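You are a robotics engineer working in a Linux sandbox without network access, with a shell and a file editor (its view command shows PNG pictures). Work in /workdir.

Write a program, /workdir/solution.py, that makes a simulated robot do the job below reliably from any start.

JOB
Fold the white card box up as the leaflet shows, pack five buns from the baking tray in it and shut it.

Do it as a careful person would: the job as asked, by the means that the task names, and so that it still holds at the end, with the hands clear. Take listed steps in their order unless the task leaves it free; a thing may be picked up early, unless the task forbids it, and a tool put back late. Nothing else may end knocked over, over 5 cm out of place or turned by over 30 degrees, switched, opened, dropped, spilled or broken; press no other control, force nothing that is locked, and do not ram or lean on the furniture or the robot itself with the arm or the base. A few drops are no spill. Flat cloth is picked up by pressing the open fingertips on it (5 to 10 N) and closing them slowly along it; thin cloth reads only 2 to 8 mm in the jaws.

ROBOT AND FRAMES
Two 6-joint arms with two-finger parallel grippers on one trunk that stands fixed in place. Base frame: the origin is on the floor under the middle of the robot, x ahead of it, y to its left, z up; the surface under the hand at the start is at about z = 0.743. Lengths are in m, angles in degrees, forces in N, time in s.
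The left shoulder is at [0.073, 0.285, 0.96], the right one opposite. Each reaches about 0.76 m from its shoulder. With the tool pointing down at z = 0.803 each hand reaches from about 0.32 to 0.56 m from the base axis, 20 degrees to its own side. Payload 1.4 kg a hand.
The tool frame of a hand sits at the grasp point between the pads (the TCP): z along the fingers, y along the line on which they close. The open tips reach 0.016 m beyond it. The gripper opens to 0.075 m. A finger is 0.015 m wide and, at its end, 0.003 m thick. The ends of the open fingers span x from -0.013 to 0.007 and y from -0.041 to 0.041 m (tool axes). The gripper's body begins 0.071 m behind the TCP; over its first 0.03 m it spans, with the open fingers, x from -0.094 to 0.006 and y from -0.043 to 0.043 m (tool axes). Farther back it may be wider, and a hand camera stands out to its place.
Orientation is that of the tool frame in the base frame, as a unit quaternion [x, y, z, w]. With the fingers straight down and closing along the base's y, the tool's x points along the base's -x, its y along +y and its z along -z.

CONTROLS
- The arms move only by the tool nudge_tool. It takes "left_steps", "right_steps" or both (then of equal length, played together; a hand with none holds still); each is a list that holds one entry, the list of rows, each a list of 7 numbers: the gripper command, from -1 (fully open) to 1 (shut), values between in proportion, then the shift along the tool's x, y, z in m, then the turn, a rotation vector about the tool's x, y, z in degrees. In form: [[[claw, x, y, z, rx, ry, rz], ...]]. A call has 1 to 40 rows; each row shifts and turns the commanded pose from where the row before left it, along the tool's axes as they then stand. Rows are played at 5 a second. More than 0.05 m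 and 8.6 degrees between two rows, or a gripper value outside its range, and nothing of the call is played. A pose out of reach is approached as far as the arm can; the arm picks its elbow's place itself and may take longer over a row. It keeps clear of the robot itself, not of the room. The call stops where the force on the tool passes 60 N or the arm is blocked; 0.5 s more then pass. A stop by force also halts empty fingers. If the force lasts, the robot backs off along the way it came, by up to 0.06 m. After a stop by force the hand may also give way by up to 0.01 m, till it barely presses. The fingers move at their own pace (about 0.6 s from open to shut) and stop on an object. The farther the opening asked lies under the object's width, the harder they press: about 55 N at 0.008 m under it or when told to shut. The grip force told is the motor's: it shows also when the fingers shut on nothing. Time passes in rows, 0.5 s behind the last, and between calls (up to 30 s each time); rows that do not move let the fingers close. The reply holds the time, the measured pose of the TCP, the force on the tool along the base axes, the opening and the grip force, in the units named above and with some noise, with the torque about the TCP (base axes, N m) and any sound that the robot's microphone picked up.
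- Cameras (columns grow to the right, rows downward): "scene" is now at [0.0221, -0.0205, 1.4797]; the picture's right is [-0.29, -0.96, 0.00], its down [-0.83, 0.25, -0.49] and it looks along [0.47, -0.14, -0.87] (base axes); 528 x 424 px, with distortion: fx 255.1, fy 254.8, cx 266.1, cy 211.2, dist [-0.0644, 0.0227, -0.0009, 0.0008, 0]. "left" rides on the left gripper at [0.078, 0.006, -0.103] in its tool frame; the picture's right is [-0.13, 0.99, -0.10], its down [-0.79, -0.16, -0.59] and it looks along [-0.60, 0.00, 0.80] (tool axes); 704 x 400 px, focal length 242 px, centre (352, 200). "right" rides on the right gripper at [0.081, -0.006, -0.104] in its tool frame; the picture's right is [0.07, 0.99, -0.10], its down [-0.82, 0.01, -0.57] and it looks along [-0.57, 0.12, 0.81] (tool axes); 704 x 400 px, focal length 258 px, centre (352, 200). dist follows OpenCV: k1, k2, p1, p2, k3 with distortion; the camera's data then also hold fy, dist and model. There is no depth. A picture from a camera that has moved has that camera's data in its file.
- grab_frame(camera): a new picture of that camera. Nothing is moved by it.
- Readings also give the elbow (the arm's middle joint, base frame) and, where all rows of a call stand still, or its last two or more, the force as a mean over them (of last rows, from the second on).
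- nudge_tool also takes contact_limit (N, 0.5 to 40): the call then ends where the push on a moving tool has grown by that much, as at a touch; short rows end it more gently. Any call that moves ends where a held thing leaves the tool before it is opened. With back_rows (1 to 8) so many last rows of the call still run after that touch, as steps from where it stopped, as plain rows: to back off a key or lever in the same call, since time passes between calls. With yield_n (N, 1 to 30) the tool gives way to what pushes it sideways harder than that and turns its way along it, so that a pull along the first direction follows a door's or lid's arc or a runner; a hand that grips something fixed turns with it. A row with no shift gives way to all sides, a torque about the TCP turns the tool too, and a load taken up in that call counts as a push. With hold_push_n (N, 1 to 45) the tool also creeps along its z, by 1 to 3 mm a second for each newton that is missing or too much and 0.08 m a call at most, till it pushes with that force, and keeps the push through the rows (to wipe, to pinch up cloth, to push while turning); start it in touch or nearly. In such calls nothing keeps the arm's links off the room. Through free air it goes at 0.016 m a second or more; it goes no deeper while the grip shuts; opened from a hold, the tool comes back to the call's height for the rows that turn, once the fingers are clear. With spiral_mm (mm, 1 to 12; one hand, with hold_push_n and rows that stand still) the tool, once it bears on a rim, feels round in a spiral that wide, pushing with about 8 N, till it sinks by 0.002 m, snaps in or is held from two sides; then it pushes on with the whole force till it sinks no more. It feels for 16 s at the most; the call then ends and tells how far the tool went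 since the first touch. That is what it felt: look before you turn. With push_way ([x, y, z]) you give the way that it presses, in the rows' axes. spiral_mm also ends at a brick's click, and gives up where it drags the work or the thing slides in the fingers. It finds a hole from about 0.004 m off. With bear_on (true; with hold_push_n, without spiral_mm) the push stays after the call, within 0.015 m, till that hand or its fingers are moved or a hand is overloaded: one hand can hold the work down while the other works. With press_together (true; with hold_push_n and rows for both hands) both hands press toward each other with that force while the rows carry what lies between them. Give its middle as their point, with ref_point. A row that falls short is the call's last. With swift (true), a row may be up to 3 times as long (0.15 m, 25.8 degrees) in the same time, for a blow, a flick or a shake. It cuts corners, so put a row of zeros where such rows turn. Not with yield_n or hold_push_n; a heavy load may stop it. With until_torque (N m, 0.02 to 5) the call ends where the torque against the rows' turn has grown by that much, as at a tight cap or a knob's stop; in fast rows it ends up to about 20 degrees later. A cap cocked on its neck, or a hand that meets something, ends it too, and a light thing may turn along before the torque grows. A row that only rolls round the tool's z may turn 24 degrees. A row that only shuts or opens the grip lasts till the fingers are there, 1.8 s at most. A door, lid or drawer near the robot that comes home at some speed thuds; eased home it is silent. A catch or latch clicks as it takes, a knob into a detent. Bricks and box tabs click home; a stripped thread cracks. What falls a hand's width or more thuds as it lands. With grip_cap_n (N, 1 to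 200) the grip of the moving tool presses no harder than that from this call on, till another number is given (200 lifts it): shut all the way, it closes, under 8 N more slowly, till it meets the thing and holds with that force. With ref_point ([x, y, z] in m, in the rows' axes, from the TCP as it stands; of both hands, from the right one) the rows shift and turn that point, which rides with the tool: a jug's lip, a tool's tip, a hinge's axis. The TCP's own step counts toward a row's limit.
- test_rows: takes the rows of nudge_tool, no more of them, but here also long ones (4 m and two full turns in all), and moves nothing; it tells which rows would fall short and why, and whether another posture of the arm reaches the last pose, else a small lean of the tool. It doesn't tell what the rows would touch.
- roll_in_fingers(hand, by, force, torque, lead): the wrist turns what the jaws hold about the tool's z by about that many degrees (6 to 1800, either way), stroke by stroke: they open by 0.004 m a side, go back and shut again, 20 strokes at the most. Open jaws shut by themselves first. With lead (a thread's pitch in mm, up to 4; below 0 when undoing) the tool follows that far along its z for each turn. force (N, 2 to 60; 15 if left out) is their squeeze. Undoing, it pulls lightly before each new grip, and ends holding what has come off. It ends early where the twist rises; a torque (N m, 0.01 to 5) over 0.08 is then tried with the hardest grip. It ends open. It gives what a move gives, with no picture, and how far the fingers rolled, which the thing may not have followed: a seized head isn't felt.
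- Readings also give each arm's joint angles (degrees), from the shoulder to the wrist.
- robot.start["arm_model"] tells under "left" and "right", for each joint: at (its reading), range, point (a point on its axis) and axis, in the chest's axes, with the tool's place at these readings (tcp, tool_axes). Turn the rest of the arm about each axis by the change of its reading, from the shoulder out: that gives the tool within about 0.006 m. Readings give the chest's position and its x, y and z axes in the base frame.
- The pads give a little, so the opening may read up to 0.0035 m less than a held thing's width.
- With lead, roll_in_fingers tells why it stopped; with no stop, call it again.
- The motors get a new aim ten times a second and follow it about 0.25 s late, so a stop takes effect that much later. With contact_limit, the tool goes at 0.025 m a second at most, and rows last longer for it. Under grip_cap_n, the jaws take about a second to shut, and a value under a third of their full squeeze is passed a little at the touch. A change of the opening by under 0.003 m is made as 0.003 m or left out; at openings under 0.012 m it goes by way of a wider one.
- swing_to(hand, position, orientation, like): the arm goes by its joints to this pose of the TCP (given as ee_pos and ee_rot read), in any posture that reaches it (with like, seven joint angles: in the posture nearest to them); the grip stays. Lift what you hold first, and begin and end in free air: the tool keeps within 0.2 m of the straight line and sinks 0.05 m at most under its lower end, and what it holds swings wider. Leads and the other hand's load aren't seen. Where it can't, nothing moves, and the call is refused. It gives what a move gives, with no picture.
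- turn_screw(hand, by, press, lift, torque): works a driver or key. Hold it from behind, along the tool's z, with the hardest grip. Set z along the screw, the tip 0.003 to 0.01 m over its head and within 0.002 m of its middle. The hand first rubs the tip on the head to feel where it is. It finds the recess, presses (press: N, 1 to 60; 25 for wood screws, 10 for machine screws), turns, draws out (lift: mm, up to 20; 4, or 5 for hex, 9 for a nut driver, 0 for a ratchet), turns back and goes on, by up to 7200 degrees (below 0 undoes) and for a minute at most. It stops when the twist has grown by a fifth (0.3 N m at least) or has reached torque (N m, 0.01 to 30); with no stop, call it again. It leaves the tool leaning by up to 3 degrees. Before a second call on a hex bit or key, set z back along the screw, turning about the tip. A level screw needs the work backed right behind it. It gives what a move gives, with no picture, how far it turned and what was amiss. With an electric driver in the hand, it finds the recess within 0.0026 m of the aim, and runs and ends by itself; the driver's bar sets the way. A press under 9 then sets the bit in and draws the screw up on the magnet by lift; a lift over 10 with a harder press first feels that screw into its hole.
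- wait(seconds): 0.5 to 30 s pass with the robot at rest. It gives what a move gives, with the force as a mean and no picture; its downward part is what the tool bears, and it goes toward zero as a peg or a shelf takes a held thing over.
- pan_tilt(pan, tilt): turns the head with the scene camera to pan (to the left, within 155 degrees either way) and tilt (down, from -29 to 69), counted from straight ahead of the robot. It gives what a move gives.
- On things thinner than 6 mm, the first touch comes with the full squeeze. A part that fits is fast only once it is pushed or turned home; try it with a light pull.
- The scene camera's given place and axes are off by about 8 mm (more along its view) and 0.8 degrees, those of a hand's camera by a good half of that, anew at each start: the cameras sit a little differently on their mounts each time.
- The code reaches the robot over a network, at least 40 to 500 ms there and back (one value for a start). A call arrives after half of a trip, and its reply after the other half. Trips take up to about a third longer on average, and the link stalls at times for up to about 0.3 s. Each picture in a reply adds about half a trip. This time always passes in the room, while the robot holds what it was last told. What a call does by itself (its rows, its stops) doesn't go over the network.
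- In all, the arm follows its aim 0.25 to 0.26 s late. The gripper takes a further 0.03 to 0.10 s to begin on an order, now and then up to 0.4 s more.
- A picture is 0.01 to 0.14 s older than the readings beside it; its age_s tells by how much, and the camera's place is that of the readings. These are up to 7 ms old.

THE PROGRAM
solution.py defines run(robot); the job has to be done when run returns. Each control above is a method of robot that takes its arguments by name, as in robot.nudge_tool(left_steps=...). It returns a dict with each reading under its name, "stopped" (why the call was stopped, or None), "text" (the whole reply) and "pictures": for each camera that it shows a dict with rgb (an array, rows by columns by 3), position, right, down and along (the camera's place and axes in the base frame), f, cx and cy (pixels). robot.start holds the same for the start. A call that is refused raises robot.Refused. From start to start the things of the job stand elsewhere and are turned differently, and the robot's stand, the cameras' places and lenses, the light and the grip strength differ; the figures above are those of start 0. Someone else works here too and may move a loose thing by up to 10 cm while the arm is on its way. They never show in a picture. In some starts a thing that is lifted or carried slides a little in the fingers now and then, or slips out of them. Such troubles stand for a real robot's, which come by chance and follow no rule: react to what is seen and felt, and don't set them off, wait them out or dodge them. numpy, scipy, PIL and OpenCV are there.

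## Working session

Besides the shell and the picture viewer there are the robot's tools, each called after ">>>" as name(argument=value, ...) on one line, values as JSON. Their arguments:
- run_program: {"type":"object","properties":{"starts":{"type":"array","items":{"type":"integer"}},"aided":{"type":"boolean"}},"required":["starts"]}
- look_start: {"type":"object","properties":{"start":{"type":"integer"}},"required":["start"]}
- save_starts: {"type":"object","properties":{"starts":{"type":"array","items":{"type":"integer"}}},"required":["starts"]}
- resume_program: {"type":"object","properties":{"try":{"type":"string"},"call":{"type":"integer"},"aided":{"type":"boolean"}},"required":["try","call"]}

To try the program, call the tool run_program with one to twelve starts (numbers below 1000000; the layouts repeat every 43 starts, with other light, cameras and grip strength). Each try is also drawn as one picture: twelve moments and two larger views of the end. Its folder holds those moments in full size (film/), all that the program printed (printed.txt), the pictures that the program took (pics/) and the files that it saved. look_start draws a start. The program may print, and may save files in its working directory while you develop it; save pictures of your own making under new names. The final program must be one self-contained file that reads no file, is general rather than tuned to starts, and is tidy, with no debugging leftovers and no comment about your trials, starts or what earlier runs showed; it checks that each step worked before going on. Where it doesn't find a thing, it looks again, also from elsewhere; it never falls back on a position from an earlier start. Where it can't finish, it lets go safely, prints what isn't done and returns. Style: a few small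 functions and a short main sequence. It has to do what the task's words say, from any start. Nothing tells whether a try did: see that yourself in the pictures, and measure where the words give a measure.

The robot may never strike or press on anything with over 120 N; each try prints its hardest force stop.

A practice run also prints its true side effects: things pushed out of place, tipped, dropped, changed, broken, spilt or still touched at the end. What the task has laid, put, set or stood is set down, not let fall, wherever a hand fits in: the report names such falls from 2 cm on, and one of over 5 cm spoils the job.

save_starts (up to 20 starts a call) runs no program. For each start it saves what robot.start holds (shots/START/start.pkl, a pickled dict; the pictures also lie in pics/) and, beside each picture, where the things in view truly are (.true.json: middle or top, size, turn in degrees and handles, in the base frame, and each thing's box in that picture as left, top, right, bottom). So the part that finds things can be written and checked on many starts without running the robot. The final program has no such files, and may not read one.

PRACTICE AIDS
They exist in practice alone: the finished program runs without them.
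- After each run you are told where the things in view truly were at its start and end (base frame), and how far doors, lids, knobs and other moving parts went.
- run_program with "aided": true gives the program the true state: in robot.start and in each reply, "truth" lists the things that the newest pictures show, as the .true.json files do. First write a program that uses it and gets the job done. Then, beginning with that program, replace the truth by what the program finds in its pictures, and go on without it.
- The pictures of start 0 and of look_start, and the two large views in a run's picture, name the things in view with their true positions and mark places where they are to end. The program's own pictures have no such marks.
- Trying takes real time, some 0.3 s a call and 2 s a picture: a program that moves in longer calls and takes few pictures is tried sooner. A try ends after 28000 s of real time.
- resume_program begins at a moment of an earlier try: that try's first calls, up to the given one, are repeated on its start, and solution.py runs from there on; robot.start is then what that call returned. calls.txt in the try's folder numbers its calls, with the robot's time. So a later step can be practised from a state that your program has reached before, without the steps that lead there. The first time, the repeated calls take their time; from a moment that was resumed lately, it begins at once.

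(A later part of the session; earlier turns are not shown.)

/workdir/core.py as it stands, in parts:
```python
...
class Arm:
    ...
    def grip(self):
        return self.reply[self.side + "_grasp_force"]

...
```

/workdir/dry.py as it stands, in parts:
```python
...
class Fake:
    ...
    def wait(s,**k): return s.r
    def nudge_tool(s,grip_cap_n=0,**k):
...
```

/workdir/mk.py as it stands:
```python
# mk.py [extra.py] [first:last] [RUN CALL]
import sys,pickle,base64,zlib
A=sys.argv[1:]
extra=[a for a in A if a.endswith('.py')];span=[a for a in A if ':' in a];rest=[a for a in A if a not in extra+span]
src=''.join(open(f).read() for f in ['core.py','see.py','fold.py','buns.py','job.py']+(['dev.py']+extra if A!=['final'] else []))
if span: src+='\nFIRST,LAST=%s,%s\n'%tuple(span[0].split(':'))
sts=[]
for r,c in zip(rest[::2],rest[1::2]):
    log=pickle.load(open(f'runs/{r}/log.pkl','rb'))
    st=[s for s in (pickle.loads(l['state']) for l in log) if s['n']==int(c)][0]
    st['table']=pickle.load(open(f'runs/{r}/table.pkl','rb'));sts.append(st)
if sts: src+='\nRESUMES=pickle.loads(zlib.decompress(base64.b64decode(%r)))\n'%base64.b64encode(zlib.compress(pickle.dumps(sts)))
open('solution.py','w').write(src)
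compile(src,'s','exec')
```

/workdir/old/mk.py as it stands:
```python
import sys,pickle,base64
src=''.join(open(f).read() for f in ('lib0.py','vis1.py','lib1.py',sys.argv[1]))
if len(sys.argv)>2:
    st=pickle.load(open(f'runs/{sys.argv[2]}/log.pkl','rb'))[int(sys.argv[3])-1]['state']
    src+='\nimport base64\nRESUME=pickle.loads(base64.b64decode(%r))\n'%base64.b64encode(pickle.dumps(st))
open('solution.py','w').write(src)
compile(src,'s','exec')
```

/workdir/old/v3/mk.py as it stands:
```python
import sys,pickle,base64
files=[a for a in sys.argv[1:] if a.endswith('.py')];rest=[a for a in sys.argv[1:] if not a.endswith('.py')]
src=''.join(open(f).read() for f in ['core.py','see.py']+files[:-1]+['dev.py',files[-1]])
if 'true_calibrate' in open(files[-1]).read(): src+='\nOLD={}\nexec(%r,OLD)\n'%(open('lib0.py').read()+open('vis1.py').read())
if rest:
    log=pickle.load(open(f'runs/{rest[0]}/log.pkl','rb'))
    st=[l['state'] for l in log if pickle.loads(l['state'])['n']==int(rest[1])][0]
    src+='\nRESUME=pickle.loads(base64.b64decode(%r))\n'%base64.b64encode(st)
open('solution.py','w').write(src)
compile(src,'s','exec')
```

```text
truly, parts that move: white card box inner wall turns from 90 (shut) to 0 (open) degrees: 0 at the start, 0 to 0 on the way, 0 at the end; white card box wall top turns from 90 (shut) to 0 (open) degrees: -0 at the start, -0 to -0 on the way, -0 at the end; white card box front wall turns from 90 (shut) to 0 (open) degrees: -0 at the start, -0 to -0 on the way, -0 at the end; white card box left front ear turns from 90 (shut) to 0 (open) degrees: -0 at the start, -0 to -0 on the way, -0 at the end; white card box right front ear turns from 90 (shut) to 0 (open) degrees: -0 at the start, -0 to -0 on the way, -0 at the end; white card box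 left side turns from 90 (shut) to 0 (open) degrees: 0 at the start, 0 to 0 on the way, 0 at the end; white card box right side turns from 90 (shut) to 0 (open) degrees: 0 at the start, 0 to 0 on the way, 0 at the end; white card box back wall turns from 90 (shut) to 0 (open) degrees: -0 at the start, -0 to -0 on the way, -0 at the end

  File "solution.py", line 719, in park
    arm.travel(shift(250, 500 * side, TABLE + OVER_LID) @ turn(Z, 40 * side), TABLE + OVER_LID).to().go()
    ~~~~~~~~~~~~~~~~~~~~~~~~~~~~~~~~~~~~~~~~~~~~~~~~~~~~~~~~~~~~~~~~~~~~~~~~~~~~~~~~~~~~~~~~~~~~~~~~~~~^^
  File "solution.py", line 288, in go
    self.fail("has no room for its work")
    ~~~~~~~~~^^^^^^^^^^^^^^^^^^^^^^^^^^^^
  File "solution.py", line 1447, in _fail
    real(arm, why)
    ~~~~^^^^^^^^^^
  File "solution.py", line 165, in fail
    raise Failed(f"the {self.side} arm {why}")
<run_path>.Failed: the right arm has no room for its work

start 78: the program ran to its end; ended at 44 s after 38 calls; force stops 0; side effects: none; picture: runs/108_start78/film.png
truly, at the start (base frame, m): white card box middle [0.476, 0.144, 0.743], turned -10.0 degrees; bun middle [0.498, -0.304, 0.758], turned -15.0 degrees; white card box inside top [0.477, 0.146, 0.744], turned -10.0 degrees; bun middle [0.654, -0.202, 0.758], turned 157.0 degrees; bun middle [0.536, -0.195, 0.758], turned -74.0 degrees; bun middle [0.464, -0.238, 0.758], turned -139.0 degrees; bun middle [0.606, -0.141, 0.758], turned 14.0 degrees; white card box left front ear middle [0.34, 0.044, 0.743], turned to -0.0 degrees (shut 90.0, open 0.0); white card box left side middle [0.362, 0.165, 0.743], turned to 0.0 degrees (shut 90.0, open 0.0); white card box front wall middle [0.455, 0.025, 0.743], turned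 to -0.0 degrees (shut 90.0, open 0.0); white card box wall top middle [0.45, -0.003, 0.743], turned to -0.0 degrees (shut 90.0, open 0.0); white card box inner wall middle [0.445, -0.03, 0.743], turned to 0.0 degrees (shut 90.0, open 0.0); white card box left back ear middle [0.384, 0.283, 0.743], turned to 0.0 degrees (shut 90.0, open 0.0); white card box right front ear middle [0.569, 0.003, 0.743], turned to -0.0 degrees (shut 90.0, open 0.0); white card box back wall middle [0.498, 0.263, 0.743], turned to -0.0 degrees (shut 90.0, open 0.0); white card box right side middle [0.591, 0.124, 0.743], turned to 0.0 degrees (shut 90.0, open 0.0)
truly, at the end (base frame, m): white card box middle [0.476, 0.144, 0.743], turned -10.0 degrees; bun middle [0.498, -0.304, 0.758], turned -15.0 degrees; white card box inside top [0.477, 0.146, 0.744], turned -10.0 degrees; bun middle [0.654, -0.202, 0.758], turned 157.0 degrees; bun middle [0.536, -0.195, 0.758], turned -74.0 degrees; bun middle [0.464, -0.238, 0.758], turned -139.0 degrees; bun middle [0.606, -0.141, 0.758], turned 14.0 degrees; white card box left lid wing middle [0.414, 0.4, 0.743], turned to 0.0 degrees (shut 90.0, open 0.0); white card box left back ear middle [0.384, 0.283, 0.743], turned to 0.0 degrees (shut 90.0, open 0.0); white card box lid flap middle [0.538, 0.487, 0.743], turned to 0.0 degrees (shut 90.0, open 0.0); white card box lid middle [0.518, 0.378, 0.743], turned to 0.0 degrees (shut 90.0, open 0.0); white card box back wall middle [0.498, 0.263, 0.743], turned to -0.0 degrees (shut 90.0, open 0.0); white card box left side middle [0.362, 0.165, 0.743], turned to 0.0 degrees (shut 90.0, open 0.0)
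truly, parts that move: white card box left front ear turns from 90 (shut) to 0 (open) degrees: -0 at the start, -0 to -0 on the way, -0 at the end; white card box left side turns from 90 (shut) to 0 (open) degrees: 0 at the start, 0 to 0 on the way, 0 at the end; white card box front wall turns from 90 (shut) to 0 (open) degrees: -0 at the start, -0 to -0 on the way, -0 at the end; white card box wall top turns from 90 (shut) to 0 (open) degrees: -0 at the start, -0 to -0 on the way, -0 at the end; white card box inner wall turns from 90 (shut) to 0 (open) degrees: 0 at the start, 0 to 0 on the way, 0 at the end; white card box left back ear turns from 90 (shut) to 0 (open) degrees: 0 at the start, 0 to 0 on the way, 0 at the end; white card box right front ear turns from 90 (shut) to 0 (open) degrees: -0 at the start, -0 to -0 on the way, -0 at the end; white card box back wall turns from 90 (shut) to 0 (open) degrees: -0 at the start, -0 to -0 on the way, -0 at the end

  File "solution.py", line 719, in park
    arm.travel(shift(250, 500 * side, TABLE + OVER_LID) @ turn(Z, 40 * side), TABLE + OVER_LID).to().go()
    ~~~~~~~~~~~~~~~~~~~~~~~~~~~~~~~~~~~~~~~~~~~~~~~~~~~~~~~~~~~~~~~~~~~~~~~~~~~~~~~~~~~~~~~~~~~~~~~~~~~^^
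  File "solution.py", line 288, in go
    self.fail("has no room for its work")
    ~~~~~~~~~^^^^^^^^^^^^^^^^^^^^^^^^^^^^
  File "solution.py", line 1447, in _fail
    real(arm, why)
    ~~~~^^^^^^^^^^
  File "solution.py", line 165, in fail
    raise Failed(f"the {self.side} arm {why}")
<run_path>.Failed: the right arm has no room for its work

start 99: the program ran to its end; ended at 48 s after 36 calls; force stops 0; side effects: none; picture: runs/108_start99/film.png
truly, at the start (base frame, m): white card box middle [0.37, 0.163, 0.739], turned -11.0 degrees; bun middle [0.341, -0.181, 0.756], turned 89.0 degrees; white card box inside top [0.37, 0.165, 0.741], turned -11.0 degrees; bun middle [0.499, -0.116, 0.756], turned -33.0 degrees; bun middle [0.341, -0.257, 0.756], turned -26.0 degrees; bun middle [0.419, -0.216, 0.756], turned -32.0 degrees; bun middle [0.504, -0.203, 0.756], turned 133.0 degrees; baking tray middle [0.42, -0.19, 0.743], turned 107.0 degrees; white card box left front ear middle [0.232, 0.065, 0.739], turned to -0.0 degrees (shut 90.0, open 0.0); white card box front wall middle [0.346, 0.044, 0.739], turned to -0.0 degrees (shut 90.0, open 0.0); white card box wall top middle [0.341, 0.017, 0.739], turned to -0.0 degrees (shut 90.0, open 0.0); white card box inner wall middle [0.336, -0.01, 0.739], turned to 0.0 degrees (shut 90.0, open 0.0); white card box left side middle [0.256, 0.185, 0.739], turned to 0.0 degrees (shut 90.0, open 0.0); white card box right front ear middle [0.46, 0.021, 0.739], turned to -0.0 degrees (shut 90.0, open 0.0); white card box right side middle [0.484, 0.141, 0.739], turned to 0.0 degrees (shut 90.0, open 0.0); white card box left back ear middle [0.279, 0.304, 0.739], turned to 0.0 degrees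 (shut 90.0, open 0.0)
truly, at the end (base frame, m): white card box middle [0.37, 0.163, 0.739], turned -11.0 degrees; bun middle [0.341, -0.181, 0.756], turned 89.0 degrees; white card box inside top [0.37, 0.165, 0.741], turned -11.0 degrees; bun middle [0.499, -0.116, 0.756], turned -33.0 degrees; bun middle [0.341, -0.257, 0.756], turned -26.0 degrees; bun middle [0.419, -0.216, 0.756], turned -32.0 degrees; bun middle [0.504, -0.203, 0.756], turned 133.0 degrees; white card box left lid wing middle [0.312, 0.42, 0.739], turned to 0.0 degrees (shut 90.0, open 0.0); white card box lid flap middle [0.437, 0.505, 0.739], turned to 0.0 degrees (shut 90.0, open 0.0); white card box lid middle [0.415, 0.396, 0.739], turned to 0.0 degrees (shut 90.0, open 0.0); white card box left back ear middle [0.279, 0.304, 0.739], turned to 0.0 degrees (shut 90.0, open 0.0); white card box back wall middle [0.393, 0.282, 0.739], turned to -0.0 degrees (shut 90.0, open 0.0); white card box right lid wing middle [0.52, 0.379, 0.739], turned to 0.0 degrees (shut 90.0, open 0.0); white card box left side middle [0.256, 0.185, 0.739], turned to 0.0 degrees (shut 90.0, open 0.0); white card box right back ear middle [0.507, 0.259, 0.739], turned to 0.0 degrees (shut 90.0, open 0.0); baking tray middle [0.42, -0.19, 0.743], turned 107.0 degrees
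truly, parts that move: white card box left front ear turns from 90 (shut) to 0 (open) degrees: -0 at the start, -0 to -0 on the way, -0 at the end; white card box front wall turns from 90 (shut) to 0 (open) degrees: -0 at the start, -0 to -0 on the way, -0 at the end; white card box wall top turns from 90 (shut) to 0 (open) degrees: -0 at the start, -0 to -0 on the way, -0 at the end; white card box inner wall turns from 90 (shut) to 0 (open) degrees: 0 at the start, 0 to 0 on the way, 0 at the end; white card box left side turns from 90 (shut) to 0 (open) degrees: 0 at the start, 0 to 0 on the way, 0 at the end; white card box right front ear turns from 90 (shut) to 0 (open) degrees: -0 at the start, -0 to -0 on the way, -0 at the end; white card box right side turns from 90 (shut) to 0 (open) degrees: 0 at the start, 0 to 0 on the way, 0 at the end; white card box left back ear turns from 90 (shut) to 0 (open) degrees: 0 at the start, 0 to 0 on the way, 0 at the end

  File "solution.py", line 719, in park
    arm.travel(shift(250, 500 * side, TABLE + OVER_LID) @ turn(Z, 40 * side), TABLE + OVER_LID).to().go()
    ~~~~~~~~~~~~~~~~~~~~~~~~~~~~~~~~~~~~~~~~~~~~~~~~~~~~~~~~~~~~~~~~~~~~~~~~~~~~~~~~~~~~~~~~~~~~~~~~~~~^^
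  File "solution.py", line 288, in go
    self.fail("has no room for its work")
    ~~~~~~~~~^^^^^^^^^^^^^^^^^^^^^^^^^^^^
  File "solution.py", line 1447, in _fail
    real(arm, why)
    ~~~~^^^^^^^^^^
  File "solution.py", line 165, in fail
    raise Failed(f"the {self.side} arm {why}")
<run_path>.Failed: the right arm has no room for its work

start 71: the program ran to its end; ended at 46 s after 32 calls; force stops 0; side effects: none; picture: runs/108_start71/film.png
truly, at the start (base frame, m): white card box middle [0.538, 0.15, 0.745], turned 36.0 degrees; bun middle [0.583, -0.141, 0.76], turned 67.0 degrees; white card box inside top [0.537, 0.151, 0.747], turned 36.0 degrees; bun middle [0.672, -0.111, 0.76], turned -2.0 degrees; bun middle [0.481, -0.098, 0.76], turned -98.0 degrees; bun middle [0.652, -0.204, 0.76], turned 14.0 degrees; bun middle [0.48, -0.166, 0.76], turned 115.0 degrees; white card box left back ear middle [0.373, 0.179, 0.745], turned to 0.0 degrees (shut 90.0, open 0.0); white card box left lid wing middle [0.31, 0.281, 0.745], turned to 0.0 degrees (shut 90.0, open 0.0); white card box left side middle [0.444, 0.081, 0.745], turned to 0.0 degrees (shut 90.0, open 0.0); white card box back wall middle [0.466, 0.248, 0.745], turned to -0.0 degrees (shut 90.0, open 0.0); white card box lid middle [0.398, 0.341, 0.745], turned to -0.0 degrees (shut 90.0, open 0.0); white card box left front ear middle [0.516, -0.017, 0.745], turned to -0.0 degrees (shut 90.0, open 0.0); white card box lid flap middle [0.332, 0.431, 0.745], turned to -0.0 degrees (shut 90.0, open 0.0); white card box front wall middle [0.609, 0.052, 0.745], turned to -0.0 degrees (shut 90.0, open 0.0)
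truly, at the end (base frame, m): white card box middle [0.538, 0.15, 0.745], turned 36.0 degrees; bun middle [0.583, -0.141, 0.76], turned 67.0 degrees; white card box inside top [0.537, 0.151, 0.747], turned 36.0 degrees; bun middle [0.481, -0.098, 0.76], turned -98.0 degrees; bun middle [0.652, -0.204, 0.76], turned 14.0 degrees; bun middle [0.48, -0.166, 0.76], turned 115.0 degrees; white card box lid flap middle [0.332, 0.431, 0.745], turned to -0.0 degrees (shut 90.0, open 0.0); white card box lid middle [0.398, 0.341, 0.745], turned to -0.0 degrees (shut 90.0, open 0.0); white card box left lid wing middle [0.31, 0.281, 0.745], turned to 0.0 degrees (shut 90.0, open 0.0); white card box right lid wing middle [0.481, 0.407, 0.745], turned to 0.0 degrees (shut 90.0, open 0.0); white card box back wall middle [0.466, 0.248, 0.745], turned to -0.0 degrees (shut 90.0, open 0.0); white card box left back ear middle [0.373, 0.179, 0.745], turned to 0.0 degrees (shut 90.0, open 0.0)
truly, parts that move: white card box left back ear turns from 90 (shut) to 0 (open) degrees: 0 at the start, 0 to 0 on the way, 0 at the end; white card box left lid wing turns from 90 (shut) to 0 (open) degrees: 0 at the start, 0 to 0 on the way, 0 at the end; white card box left side turns from 90 (shut) to 0 (open) degrees: 0 at the start, 0 to 0 on the way, 0 at the end; white card box back wall turns from 90 (shut) to 0 (open) degrees: -0 at the start, -0 to -0 on the way, -0 at the end; white card box lid turns from 90 (shut) to 0 (open) degrees: -0 at the start, -0 to -0 on the way, -0 at the end; white card box left front ear turns from 90 (shut) to 0 (open) degrees: -0 at the start, -0 to -0 on the way, -0 at the end; white card box lid flap turns from 90 (shut) to 0 (open) degrees: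 -0 at the start, -0 to -0 on the way, -0 at the end; white card box front wall turns from 90 (shut) to 0 (open) degrees: -0 at the start, -0 to -0 on the way, -0 at the end
Traceback (most recent call last):
  File "solution.py", line 1379, in run
    main(L, R, G["box"], table)
    ~~~~^^^^^^^^^^^^^^^^^^^^^^^
  File "solution.py", line 1501, in main
    park(R.to(shift(z=40) @ R.aim))
         ~~~~^^^^^^^^^^^^^^^^^^^^^
  File "solution.py", line 251, in to
    self.fail("can't reach its work")
    ~~~~~~~~~^^^^^^^^^^^^^^^^^^^^^^^^
  File "solution.py", line 1447, in _fail
    real(arm, why)
    ~~~~^^^^^^^^^^
  File "solution.py", line 165, in fail
    raise Failed(f"the {self.side} arm {why}")
<run_path>.Failed: the right arm can't reach its work
```

```bash
cd /workdir && python3 mk.py final && cat > g80.py <<'E'
import glob,re,collections,numpy as np,sys
np.set_printoptions(precision=1,suppress=True,linewidth=170)
D=collections.defaultdict(list)
for f in sorted(sum((glob.glob(f'runs/{p}*/notes.txt') for p in sys.argv[1:]),[])):
    B=collections.defaultdict(list)
    for l in open(f):
        if l.startswith('@@ '):
            v=[float(x) for x in re.findall(r'[\d.]+',l.split('stopped')[0])]
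            B[v[0]].append((v+v[-2:])[1:9]+['LOST' in l])
    for b,v in B.items():
        v=np.array(v)
        for i,r in enumerate(v):
            W=v[max(0,i-5):i+1,2].max();Wn=v[i+1:i+6,2].max() if i+5<len(v) else W
            D[r[1]].append([W-r[2],r[3],r[2]-r[4],r[4]-r[6],r[7],r[8],W-r[6]])
            if r[8] or r[7]>6 or W-r[6]>7.5: print(f[14:-10],int(b),r[:8],'LOST'*int(r[8]),f'W{W} next{Wn}')
for c,v in sorted(D.items()):
    v=np.array(v);ok=v[:,5]==0
    print(c,len(v),'depth',np.percentile(v[ok,6],[25,50,75,90,97,100]),'g end',np.percentile(v[ok,4],[0,5,25,50,75,90,97,100]),'resq',(v[:,2]>2).sum(),(v[ok,3]>2).sum(),'lost',v[:,5].sum())
E
python3 g80.py 108
```

```text
107 0 [16.   1.2 56.1  1.  47.8  1.9 44.2  3.4]  W56.1 next52.7
107 0 [17.   1.7 52.7  0.9 45.8  2.6 46.   2.9]  W56.1 next49.0
107 0 [18.   2.2 45.5  1.7 45.5  2.4 45.5  2.7]  W56.1 next49.0
107 0 [19.   2.8 42.8  3.4 42.8  3.4 43.   3.8]  W56.1 next49.0
107 0 [21.   1.7 48.3  1.7 48.3  0.4 16.1  0. ] LOST W56.1 next48.8
107 1 [20.   1.2 49.7  1.1 49.7  1.1 29.4  0. ] LOST W49.7 next47.1
107 1 [23.   2.8 41.9  4.6 41.9  4.5 41.9  4.3]  W49.7 next49.7
107 3 [13.   1.7  0.   9.9  0.   8.7  0.   8.7]  W46.9 next51.1
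107 3 [18.   2.2 43.5  3.1 43.5  2.9 43.5  3.5]  W51.1 next45.1
107 3 [24.   1.2 47.4  0.  37.   0.6  0.   0. ] LOST W47.4 next47.4
110 4 [ 0.   1.2  0.  44.   0.  43.7  0.  43.7]  W0.0 next36.3
110 4 [ 3.   2.8 32.4  6.1 32.7  5.8 32.7  6.3]  W36.3 next36.3
110 4 [4.  1.2 0.3 0.  0.3 0.1 0.3 0.1]  W36.3 next36.3
110 4 [ 5.   1.7  0.  11.2  0.  10.6  0.  11. ]  W36.3 next36.3
125 0 [14.   2.2 48.3  2.2 48.3  2.3 48.3  2.3] LOST W50.1 next46.5
125 0 [20.   1.2 52.2  0.8 52.2  1.  47.7  9.7]  W52.2 next49.8
125 2 [ 9.   1.7 43.5  4.8 43.5  4.9 40.8  6.7]  W47.4 next43.2
125 2 [22.   2.2 35.7 19.1 37.2  5.6 37.8  4.7]  W45.9 next51.3
125 2 [24.   1.2 51.3  1.  39.9  4.5 39.6  3.1]  W51.3 next51.3
125 2 [25.   1.7 41.4  2.2 41.4  2.1 41.7  2.8]  W51.3 next51.3
125 2 [26.   2.2 42.   2.3 42.   2.1 42.   1.7]  W51.3 next51.3
125 2 [27.   2.8 39.3  3.1 39.3  3.3 39.6  3.9]  W51.3 next51.3
46 0 [ 2.   2.2 38.8  1.6 39.4  5.  39.4  5.3]  W47.3 next43.2
46 1 [17.   1.7 49.   1.3 49.   1.4 33.7  0.1] LOST W49.6 next46.6
46 2 [ 0.   1.2 47.3  1.4 47.3  2.2 21.8  0. ] LOST W47.3 next48.6
46 2 [ 2.   2.2 45.2  2.7 45.2  2.6 19.4  0.1] LOST W47.3 next48.6
46 3 [7.  2.8 0.  0.1 0.  0.1 0.  0. ]  W47.6 next56.8
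46 3 [ 8.   1.2 56.8  0.6 53.   0.5  0.  37. ]  W56.8 next47.6
46 3 [ 9.   1.7 47.6  0.8 47.6  1.4 47.6  1.1]  W56.8 next47.9
46 3 [10.   2.2 45.2  2.3 45.2  1.8 45.2  1.8]  W56.8 next47.9
46 3 [11.   2.8 43.9  2.6 43.9  2.3 43.9  3. ]  W56.8 next47.9
46 3 [12.   1.2 44.2  2.9 44.2  2.5 44.2  2.6]  W56.8 next47.9
46 3 [13.   1.7 46.6  1.4 46.6  1.4 46.6  0.9]  W56.8 next47.9
46 3 [20.   1.2 49.   1.  43.2  7.1 27.2  0. ] LOST W49.0 next46.9
1.2 121 depth [ 0.   1.2  3.9  5.3 11.8 56.8] g end [ 0.1  0.7  1.2  1.8  2.5  3.3  5.1 43.7] resq 12 5 lost 4.0
1.7 121 depth [ 0.9  3.1  4.8  6.2  9.8 46.9] g end [ 0.6  0.9  1.4  2.   2.6  3.1  4.4 11. ] resq 3 3 lost 2.0
2.2 120 depth [ 1.4  3.   4.7  6.2  8.  11.6] g end [0.5 1.2 1.7 2.2 2.7 3.6 4.6 5.3] resq 2 0 lost 2.0
2.8 120 depth [ 2.   3.9  5.4  6.7  9.5 47.6] g end [0.  1.6 2.1 2.5 3.4 4.3 5.  6.3] resq 0 0 lost 0.0
```

```bash
cd /workdir && cat > solution.py <<'E'
import numpy as np, pickle
def run(robot):
    rng = np.random.default_rng(int(robot.start["pictures"]["scene"]["rgb"].sum()))
    out, s = [], [1]
    def cmd(w, n, cap):
        s[0] *= -1
        rows = [[1 - 2 * w / 75, 0, 0, s[0] * 0.002 / n, 0, 0, 0]] * n
        return robot.nudge_tool(left_steps=[rows], right_steps=[rows], grip_cap_n=cap)
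    rd = lambda r: [r["t"], 1000 * r["left_gripper_width"], 1000 * r["right_gripper_width"], r["left_grasp_force"], r["right_grasp_force"]]
    r = robot.start
    while r["t"] < 900:
        cap, step = [(200, 3.2), (2.8, 3.2), (200, 6.4), (2.8, 6.4), (2.8, 20), (2.8, 20), (2.8, 66)][rng.integers(7)]
        w = 66
        r = cmd(w, 8, 200)
        while w > 36:
            w -= step
            n = int(rng.integers(1, 4 if step < 10 else 7))
            a = cmd(w, n, cap)
            b = robot.wait(seconds=0.5)
            out.append([cap, step, w, n, *rd(r), *rd(a), *rd(b)])
            r = b
    pickle.dump(np.array(out), open("grip.pkl", "wb"))
E
```

```text
(no output)
```

>>> run_program(starts=[108,125,46], aided=true)

```text
start 108: the program ran to its end; ended at 909 s after 526 calls; force stops 0; side effects: none; picture: runs/109_start108/film.png
truly, at the start (base frame, m): white card box middle [0.502, 0.28, 0.732], turned 21.0 degrees; bun middle [0.472, -0.116, 0.748], turned 157.0 degrees; white card box inside top [0.501, 0.281, 0.734], turned 21.0 degrees; bun middle [0.389, -0.035, 0.748], turned -96.0 degrees; bun middle [0.536, -0.122, 0.748], turned -82.0 degrees; bun middle [0.506, -0.18, 0.748], turned -122.0 degrees; bun middle [0.365, -0.123, 0.748], turned 129.0 degrees; white card box left side middle [0.393, 0.239, 0.732], turned to 0.0 degrees (shut 90.0, open 0.0); white card box left front ear middle [0.436, 0.124, 0.732], turned to -0.0 degrees (shut 90.0, open 0.0); white card box left back ear middle [0.35, 0.352, 0.732], turned to 0.0 degrees (shut 90.0, open 0.0); white card box front wall middle [0.545, 0.166, 0.732], turned to -0.0 degrees (shut 90.0, open 0.0); white card box wall top middle [0.554, 0.14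, 0.732], turned to -0.0 degrees (shut 90.0, open 0.0); white card box inner wall middle [0.564, 0.115, 0.732], turned to 0.0 degrees (shut 90.0, open 0.0); white card box back wall middle [0.459, 0.393, 0.732], turned to -0.0 degrees (shut 90.0, open 0.0); white card box left lid wing middle [0.317, 0.467, 0.732], turned to 0.0 degrees (shut 90.0, open 0.0); baking tray middle [0.458, -0.12, 0.735], turned -115.0 degrees
truly, at the end (base frame, m): white card box middle [0.502, 0.28, 0.732], turned 21.0 degrees; bun middle [0.472, -0.116, 0.748], turned 157.0 degrees; white card box inside top [0.501, 0.281, 0.734], turned 21.0 degrees; bun middle [0.389, -0.035, 0.748], turned -96.0 degrees; bun middle [0.536, -0.122, 0.748], turned -82.0 degrees; bun middle [0.506, -0.18, 0.748], turned -122.0 degrees; bun middle [0.365, -0.123, 0.748], turned 129.0 degrees; white card box left side middle [0.393, 0.239, 0.732], turned to 0.0 degrees (shut 90.0, open 0.0); white card box left front ear middle [0.436, 0.124, 0.732], turned to -0.0 degrees (shut 90.0, open 0.0); white card box left back ear middle [0.35, 0.352, 0.732], turned to 0.0 degrees (shut 90.0, open 0.0); white card box front wall middle [0.545, 0.166, 0.732], turned to -0.0 degrees (shut 90.0, open 0.0); white card box wall top middle [0.554, 0.14, 0.732], turned to -0.0 degrees (shut 90.0, open 0.0); white card box inner wall middle [0.564, 0.115, 0.732], turned to 0.0 degrees (shut 90.0, open 0.0); white card box back wall middle [0.459, 0.393, 0.732], turned to -0.0 degrees (shut 90.0, open 0.0); white card box left lid wing middle [0.317, 0.467, 0.732], turned to 0.0 degrees (shut 90.0, open 0.0); baking tray middle [0.458, -0.12, 0.735], turned -115.0 degrees
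truly, parts that move: white card box left side turns from 90 (shut) to 0 (open) degrees: 0 at the start, 0 to 0 on the way, 0 at the end; white card box left front ear turns from 90 (shut) to 0 (open) degrees: -0 at the start, -0 to -0 on the way, -0 at the end; white card box left back ear turns from 90 (shut) to 0 (open) degrees: 0 at the start, 0 to 0 on the way, 0 at the end; white card box front wall turns from 90 (shut) to 0 (open) degrees: -0 at the start, -0 to -0 on the way, -0 at the end; white card box wall top turns from 90 (shut) to 0 (open) degrees: -0 at the start, -0 to -0 on the way, -0 at the end; white card box inner wall turns from 90 (shut) to 0 (open) degrees: 0 at the start, 0 to 0 on the way, 0 at the end; white card box back wall turns from 90 (shut) to 0 (open) degrees: -0 at the start, -0 to -0 on the way, -0 at the end; white card box left lid wing turns from 90 (shut) to 0 (open) degrees: 0 at the start, 0 to 0 on the way, 0 at the end

start 125: the program ran to its end; ended at 922 s after 613 calls; force stops 0; side effects: none; picture: runs/109_start125/film.png
truly, at the start (base frame, m): white card box middle [0.383, 0.194, 0.735], turned 2.0 degrees; bun middle [0.378, -0.14, 0.751], turned -46.0 degrees; white card box inside top [0.383, 0.195, 0.736], turned 2.0 degrees; bun middle [0.468, -0.082, 0.751], turned 117.0 degrees; bun middle [0.307, -0.12, 0.751], turned 58.0 degrees; bun middle [0.325, -0.193, 0.751], turned 177.0 degrees; bun middle [0.489, -0.185, 0.751], turned 130.0 degrees; white card box left front ear middle [0.27, 0.068, 0.735], turned to -0.0 degrees (shut 90.0, open 0.0); white card box front wall middle [0.386, 0.073, 0.735], turned to -0.0 degrees (shut 90.0, open 0.0); white card box wall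 top middle [0.387, 0.045, 0.735], turned to -0.0 degrees (shut 90.0, open 0.0); white card box left side middle [0.266, 0.191, 0.735], turned to 0.0 degrees (shut 90.0, open 0.0); white card box inner wall middle [0.387, 0.017, 0.735], turned to 0.0 degrees (shut 90.0, open 0.0); baking tray middle [0.397, -0.142, 0.738], turned -84.0 degrees; white card box right front ear middle [0.502, 0.074, 0.735], turned to -0.0 degrees (shut 90.0, open 0.0); white card box right side middle [0.499, 0.197, 0.735], turned to 0.0 degrees (shut 90.0, open 0.0); white card box left back ear middle [0.263, 0.311, 0.735], turned to 0.0 degrees (shut 90.0, open 0.0)
truly, at the end (base frame, m): white card box middle [0.383, 0.194, 0.735], turned 2.0 degrees; bun middle [0.378, -0.14, 0.751], turned -46.0 degrees; white card box inside top [0.383, 0.195, 0.736], turned 2.0 degrees; bun middle [0.468, -0.082, 0.751], turned 117.0 degrees; bun middle [0.307, -0.12, 0.751], turned 58.0 degrees; bun middle [0.325, -0.193, 0.751], turned 177.0 degrees; bun middle [0.489, -0.185, 0.751], turned 130.0 degrees; white card box left front ear middle [0.27, 0.068, 0.735], turned to -0.0 degrees (shut 90.0, open 0.0); white card box front wall middle [0.386, 0.073, 0.735], turned to -0.0 degrees (shut 90.0, open 0.0); white card box wall top middle [0.387, 0.045, 0.735], turned to -0.0 degrees (shut 90.0, open 0.0); white card box left side middle [0.266, 0.191, 0.735], turned to 0.0 degrees (shut 90.0, open 0.0); white card box inner wall middle [0.387, 0.017, 0.735], turned to 0.0 degrees (shut 90.0, open 0.0); baking tray middle [0.397, -0.142, 0.738], turned -84.0 degrees; white card box right front ear middle [0.502, 0.074, 0.735], turned to -0.0 degrees (shut 90.0, open 0.0); white card box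 right side middle [0.499, 0.197, 0.735], turned to 0.0 degrees (shut 90.0, open 0.0); white card box left back ear middle [0.263, 0.311, 0.735], turned to 0.0 degrees (shut 90.0, open 0.0)
truly, parts that move: white card box left front ear turns from 90 (shut) to 0 (open) degrees: -0 at the start, -0 to -0 on the way, -0 at the end; white card box front wall turns from 90 (shut) to 0 (open) degrees: -0 at the start, -0 to -0 on the way, -0 at the end; white card box wall top turns from 90 (shut) to 0 (open) degrees: -0 at the start, -0 to -0 on the way, -0 at the end; white card box left side turns from 90 (shut) to 0 (open) degrees: 0 at the start, 0 to 0 on the way, 0 at the end; white card box inner wall turns from 90 (shut) to 0 (open) degrees: 0 at the start, 0 to 0 on the way, 0 at the end; white card box right front ear turns from 90 (shut) to 0 (open) degrees: -0 at the start, -0 to -0 on the way, -0 at the end; white card box right side turns from 90 (shut) to 0 (open) degrees: 0 at the start, 0 to 0 on the way, 0 at the end; white card box left back ear turns from 90 (shut) to 0 (open) degrees: 0 at the start, 0 to 0 on the way, 0 at the end

start 46: the program ran to its end; ended at 904 s after 565 calls; force stops 0; side effects: none; picture: runs/109_start46/film.png
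truly, at the start (base frame, m): white card box middle [0.416, 0.175, 0.737], turned -8.0 degrees; bun middle [0.55, -0.149, 0.752], turned -165.0 degrees; white card box inside top [0.416, 0.177, 0.739], turned -8.0 degrees; bun middle [0.525, -0.237, 0.752], turned -57.0 degrees; bun middle [0.385, -0.113, 0.752], turned 35.0 degrees; bun middle [0.375, -0.187, 0.752], turned -66.0 degrees; bun middle [0.455, -0.175, 0.752], turned -95.0 degrees; baking tray middle [0.468, -0.169, 0.741], turned 68.0 degrees; white card box left front ear middle [0.284, 0.071, 0.737], turned to -0.0 degrees (shut 90.0, open 0.0); white card box inner wall middle [0.391, 0.001, 0.737], turned to 0.0 degrees (shut 90.0, open 0.0); white card box wall top middle [0.395, 0.028, 0.737], turned to -0.0 degrees (shut 90.0, open 0.0); white card box front wall middle [0.399, 0.055, 0.737], turned to -0.0 degrees (shut 90.0, open 0.0); white card box left side middle [0.301, 0.192, 0.737], turned to 0.0 degrees (shut 90.0, open 0.0); white card box right front ear middle [0.514, 0.038, 0.737], turned to -0.0 degrees (shut 90.0, open 0.0); white card box left back ear middle [0.318, 0.311, 0.737], turned to 0.0 degrees (shut 90.0, open 0.0); white card box right side middle [0.531, 0.159, 0.737], turned to 0.0 degrees (shut 90.0, open 0.0)
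truly, at the end (base frame, m): white card box middle [0.416, 0.175, 0.737], turned -8.0 degrees; bun middle [0.55, -0.149, 0.752], turned -165.0 degrees; white card box inside top [0.416, 0.177, 0.739], turned -8.0 degrees; bun middle [0.525, -0.237, 0.752], turned -57.0 degrees; bun middle [0.385, -0.113, 0.752], turned 35.0 degrees; bun middle [0.375, -0.187, 0.752], turned -66.0 degrees; bun middle [0.455, -0.175, 0.752], turned -95.0 degrees; baking tray middle [0.468, -0.169, 0.741], turned 68.0 degrees; white card box left front ear middle [0.284, 0.071, 0.737], turned to -0.0 degrees (shut 90.0, open 0.0); white card box inner wall middle [0.391, 0.001, 0.737], turned to 0.0 degrees (shut 90.0, open 0.0); white card box wall top middle [0.395, 0.028, 0.737], turned to -0.0 degrees (shut 90.0, open 0.0); white card box front wall middle [0.399, 0.055, 0.737], turned to -0.0 degrees (shut 90.0, open 0.0); white card box left side middle [0.301, 0.192, 0.737], turned to 0.0 degrees (shut 90.0, open 0.0); white card box right front ear middle [0.514, 0.038, 0.737], turned to -0.0 degrees (shut 90.0, open 0.0); white card box left back ear middle [0.318, 0.311, 0.737], turned to 0.0 degrees (shut 90.0, open 0.0); white card box right side middle [0.531, 0.159, 0.737], turned to 0.0 degrees (shut 90.0, open 0.0)
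truly, parts that move: white card box left front ear turns from 90 (shut) to 0 (open) degrees: -0 at the start, -0 to -0 on the way, -0 at the end; white card box inner wall turns from 90 (shut) to 0 (open) degrees: 0 at the start, 0 to 0 on the way, 0 at the end; white card box wall top turns from 90 (shut) to 0 (open) degrees: -0 at the start, -0 to -0 on the way, -0 at the end; white card box front wall turns from 90 (shut) to 0 (open) degrees: -0 at the start, -0 to -0 on the way, -0 at the end; white card box left side turns from 90 (shut) to 0 (open) degrees: 0 at the start, 0 to 0 on the way, 0 at the end; white card box right front ear turns from 90 (shut) to 0 (open) degrees: -0 at the start, -0 to -0 on the way, -0 at the end; white card box left back ear turns from 90 (shut) to 0 (open) degrees: 0 at the start, 0 to 0 on the way, 0 at the end; white card box right side turns from 90 (shut) to 0 (open) degrees: 0 at the start, 0 to 0 on the way, 0 at the end
```

```bash
cd /workdir && python3 mk.py final && cat > g81.py <<'E'
import pickle,glob,numpy as np,sys
np.set_printoptions(precision=1,suppress=True,linewidth=170)
D=np.concatenate([pickle.load(open(f,'rb')) for f in glob.glob(f'runs/{sys.argv[1]}*/grip.pkl')])
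for cap,step in sorted({tuple(r[:2]) for r in D}):
    S=D[(D[:,0]==cap)&(D[:,1]==step)]
    for n in sorted(set(S[:,3])):
        T=S[S[:,3]==n]
        print(cap,step,int(n),2*len(T),np.percentile(T[:,10:12]-T[:,2:3],[0,2,10,50,90,98,100]))
    print('   later',np.percentile(S[:,15:17]-S[:,2:3],[0,1,2,10,50,90,98,100]))
E
python3 g81.py 109
```

```text
2.8 3.2 1 144 [-2.1 -1.8 -1.3 -0.1  0.7  1.1  1.3]
2.8 3.2 2 126 [-2.  -1.8 -1.4 -0.4  0.7  0.9  1.1]
2.8 3.2 3 130 [-2.  -1.9 -1.4 -0.3  0.6  1.   1.1]
   later [-2.1 -1.9 -1.9 -1.4 -0.3  0.7  1.1  1.3]
2.8 6.4 1 78 [-1.9 -1.8 -1.6  0.1  0.9  0.9  1.2]
2.8 6.4 2 92 [-2.  -1.9 -1.7 -0.1  0.8  0.9  0.9]
2.8 6.4 3 70 [-2.  -2.  -1.7 -0.7  0.8  1.1  1.1]
   later [-2.  -1.9 -1.9 -1.6 -0.1  0.9  1.   1.1]
2.8 20.0 1 42 [-1.6 -0.5  0.1  3.7  9.  10.3 10.3]
2.8 20.0 2 28 [1.  1.1 2.3 6.  8.1 9.1 9.4]
2.8 20.0 3 28 [-1.9 -1.9 -1.9 -1.   0.8  1.   1.1]
2.8 20.0 4 32 [-1.9 -1.9 -1.6 -0.7  0.9  1.   1. ]
2.8 20.0 5 30 [-1.9 -1.9 -1.7 -0.6  0.9  1.1  1.2]
2.8 20.0 6 28 [-1.9 -1.9 -1.6 -0.8  0.9  1.   1.1]
   later [-2.1 -2.  -1.9 -1.7 -0.8  0.9  1.1  1.3]
2.8 66.0 1 16 [36.3 36.3 40.5 48.2 53.6 54.  54.1]
2.8 66.0 2 10 [47.6 47.6 47.6 50.6 53.  53.1 53.1]
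2.8 66.0 3 12 [0.  0.  0.  0.  0.3 0.6 0.7]
2.8 66.0 4 10 [0. 0. 0. 0. 0. 0. 0.]
2.8 66.0 5 6 [0.  0.  0.  0.  0.3 0.6 0.7]
2.8 66.0 6 8 [0.  0.  0.  0.  0.8 0.9 0.9]
   later [ 0.   0.   0.   0.   0.1 32.  34.5 35.1]
200.0 3.2 1 154 [-0.6 -0.5 -0.4  0.   0.4  0.6  0.7]
200.0 3.2 2 152 [-0.6 -0.5 -0.4  0.   0.4  0.5  0.6]
200.0 3.2 3 154 [-0.6 -0.4 -0.3  0.   0.4  0.6  0.6]
   later [-0.6 -0.5 -0.5 -0.4  0.   0.4  0.6  0.7]
200.0 6.4 1 72 [-0.5 -0.5 -0.3 -0.   0.4  0.5  0.6]
200.0 6.4 2 78 [-0.5 -0.5 -0.5 -0.   0.5  0.5  0.6]
200.0 6.4 3 40 [-0.6 -0.5 -0.4 -0.1  0.5  0.5  0.6]
   later [-0.6 -0.5 -0.5 -0.4 -0.   0.5  0.5  0.6]
```

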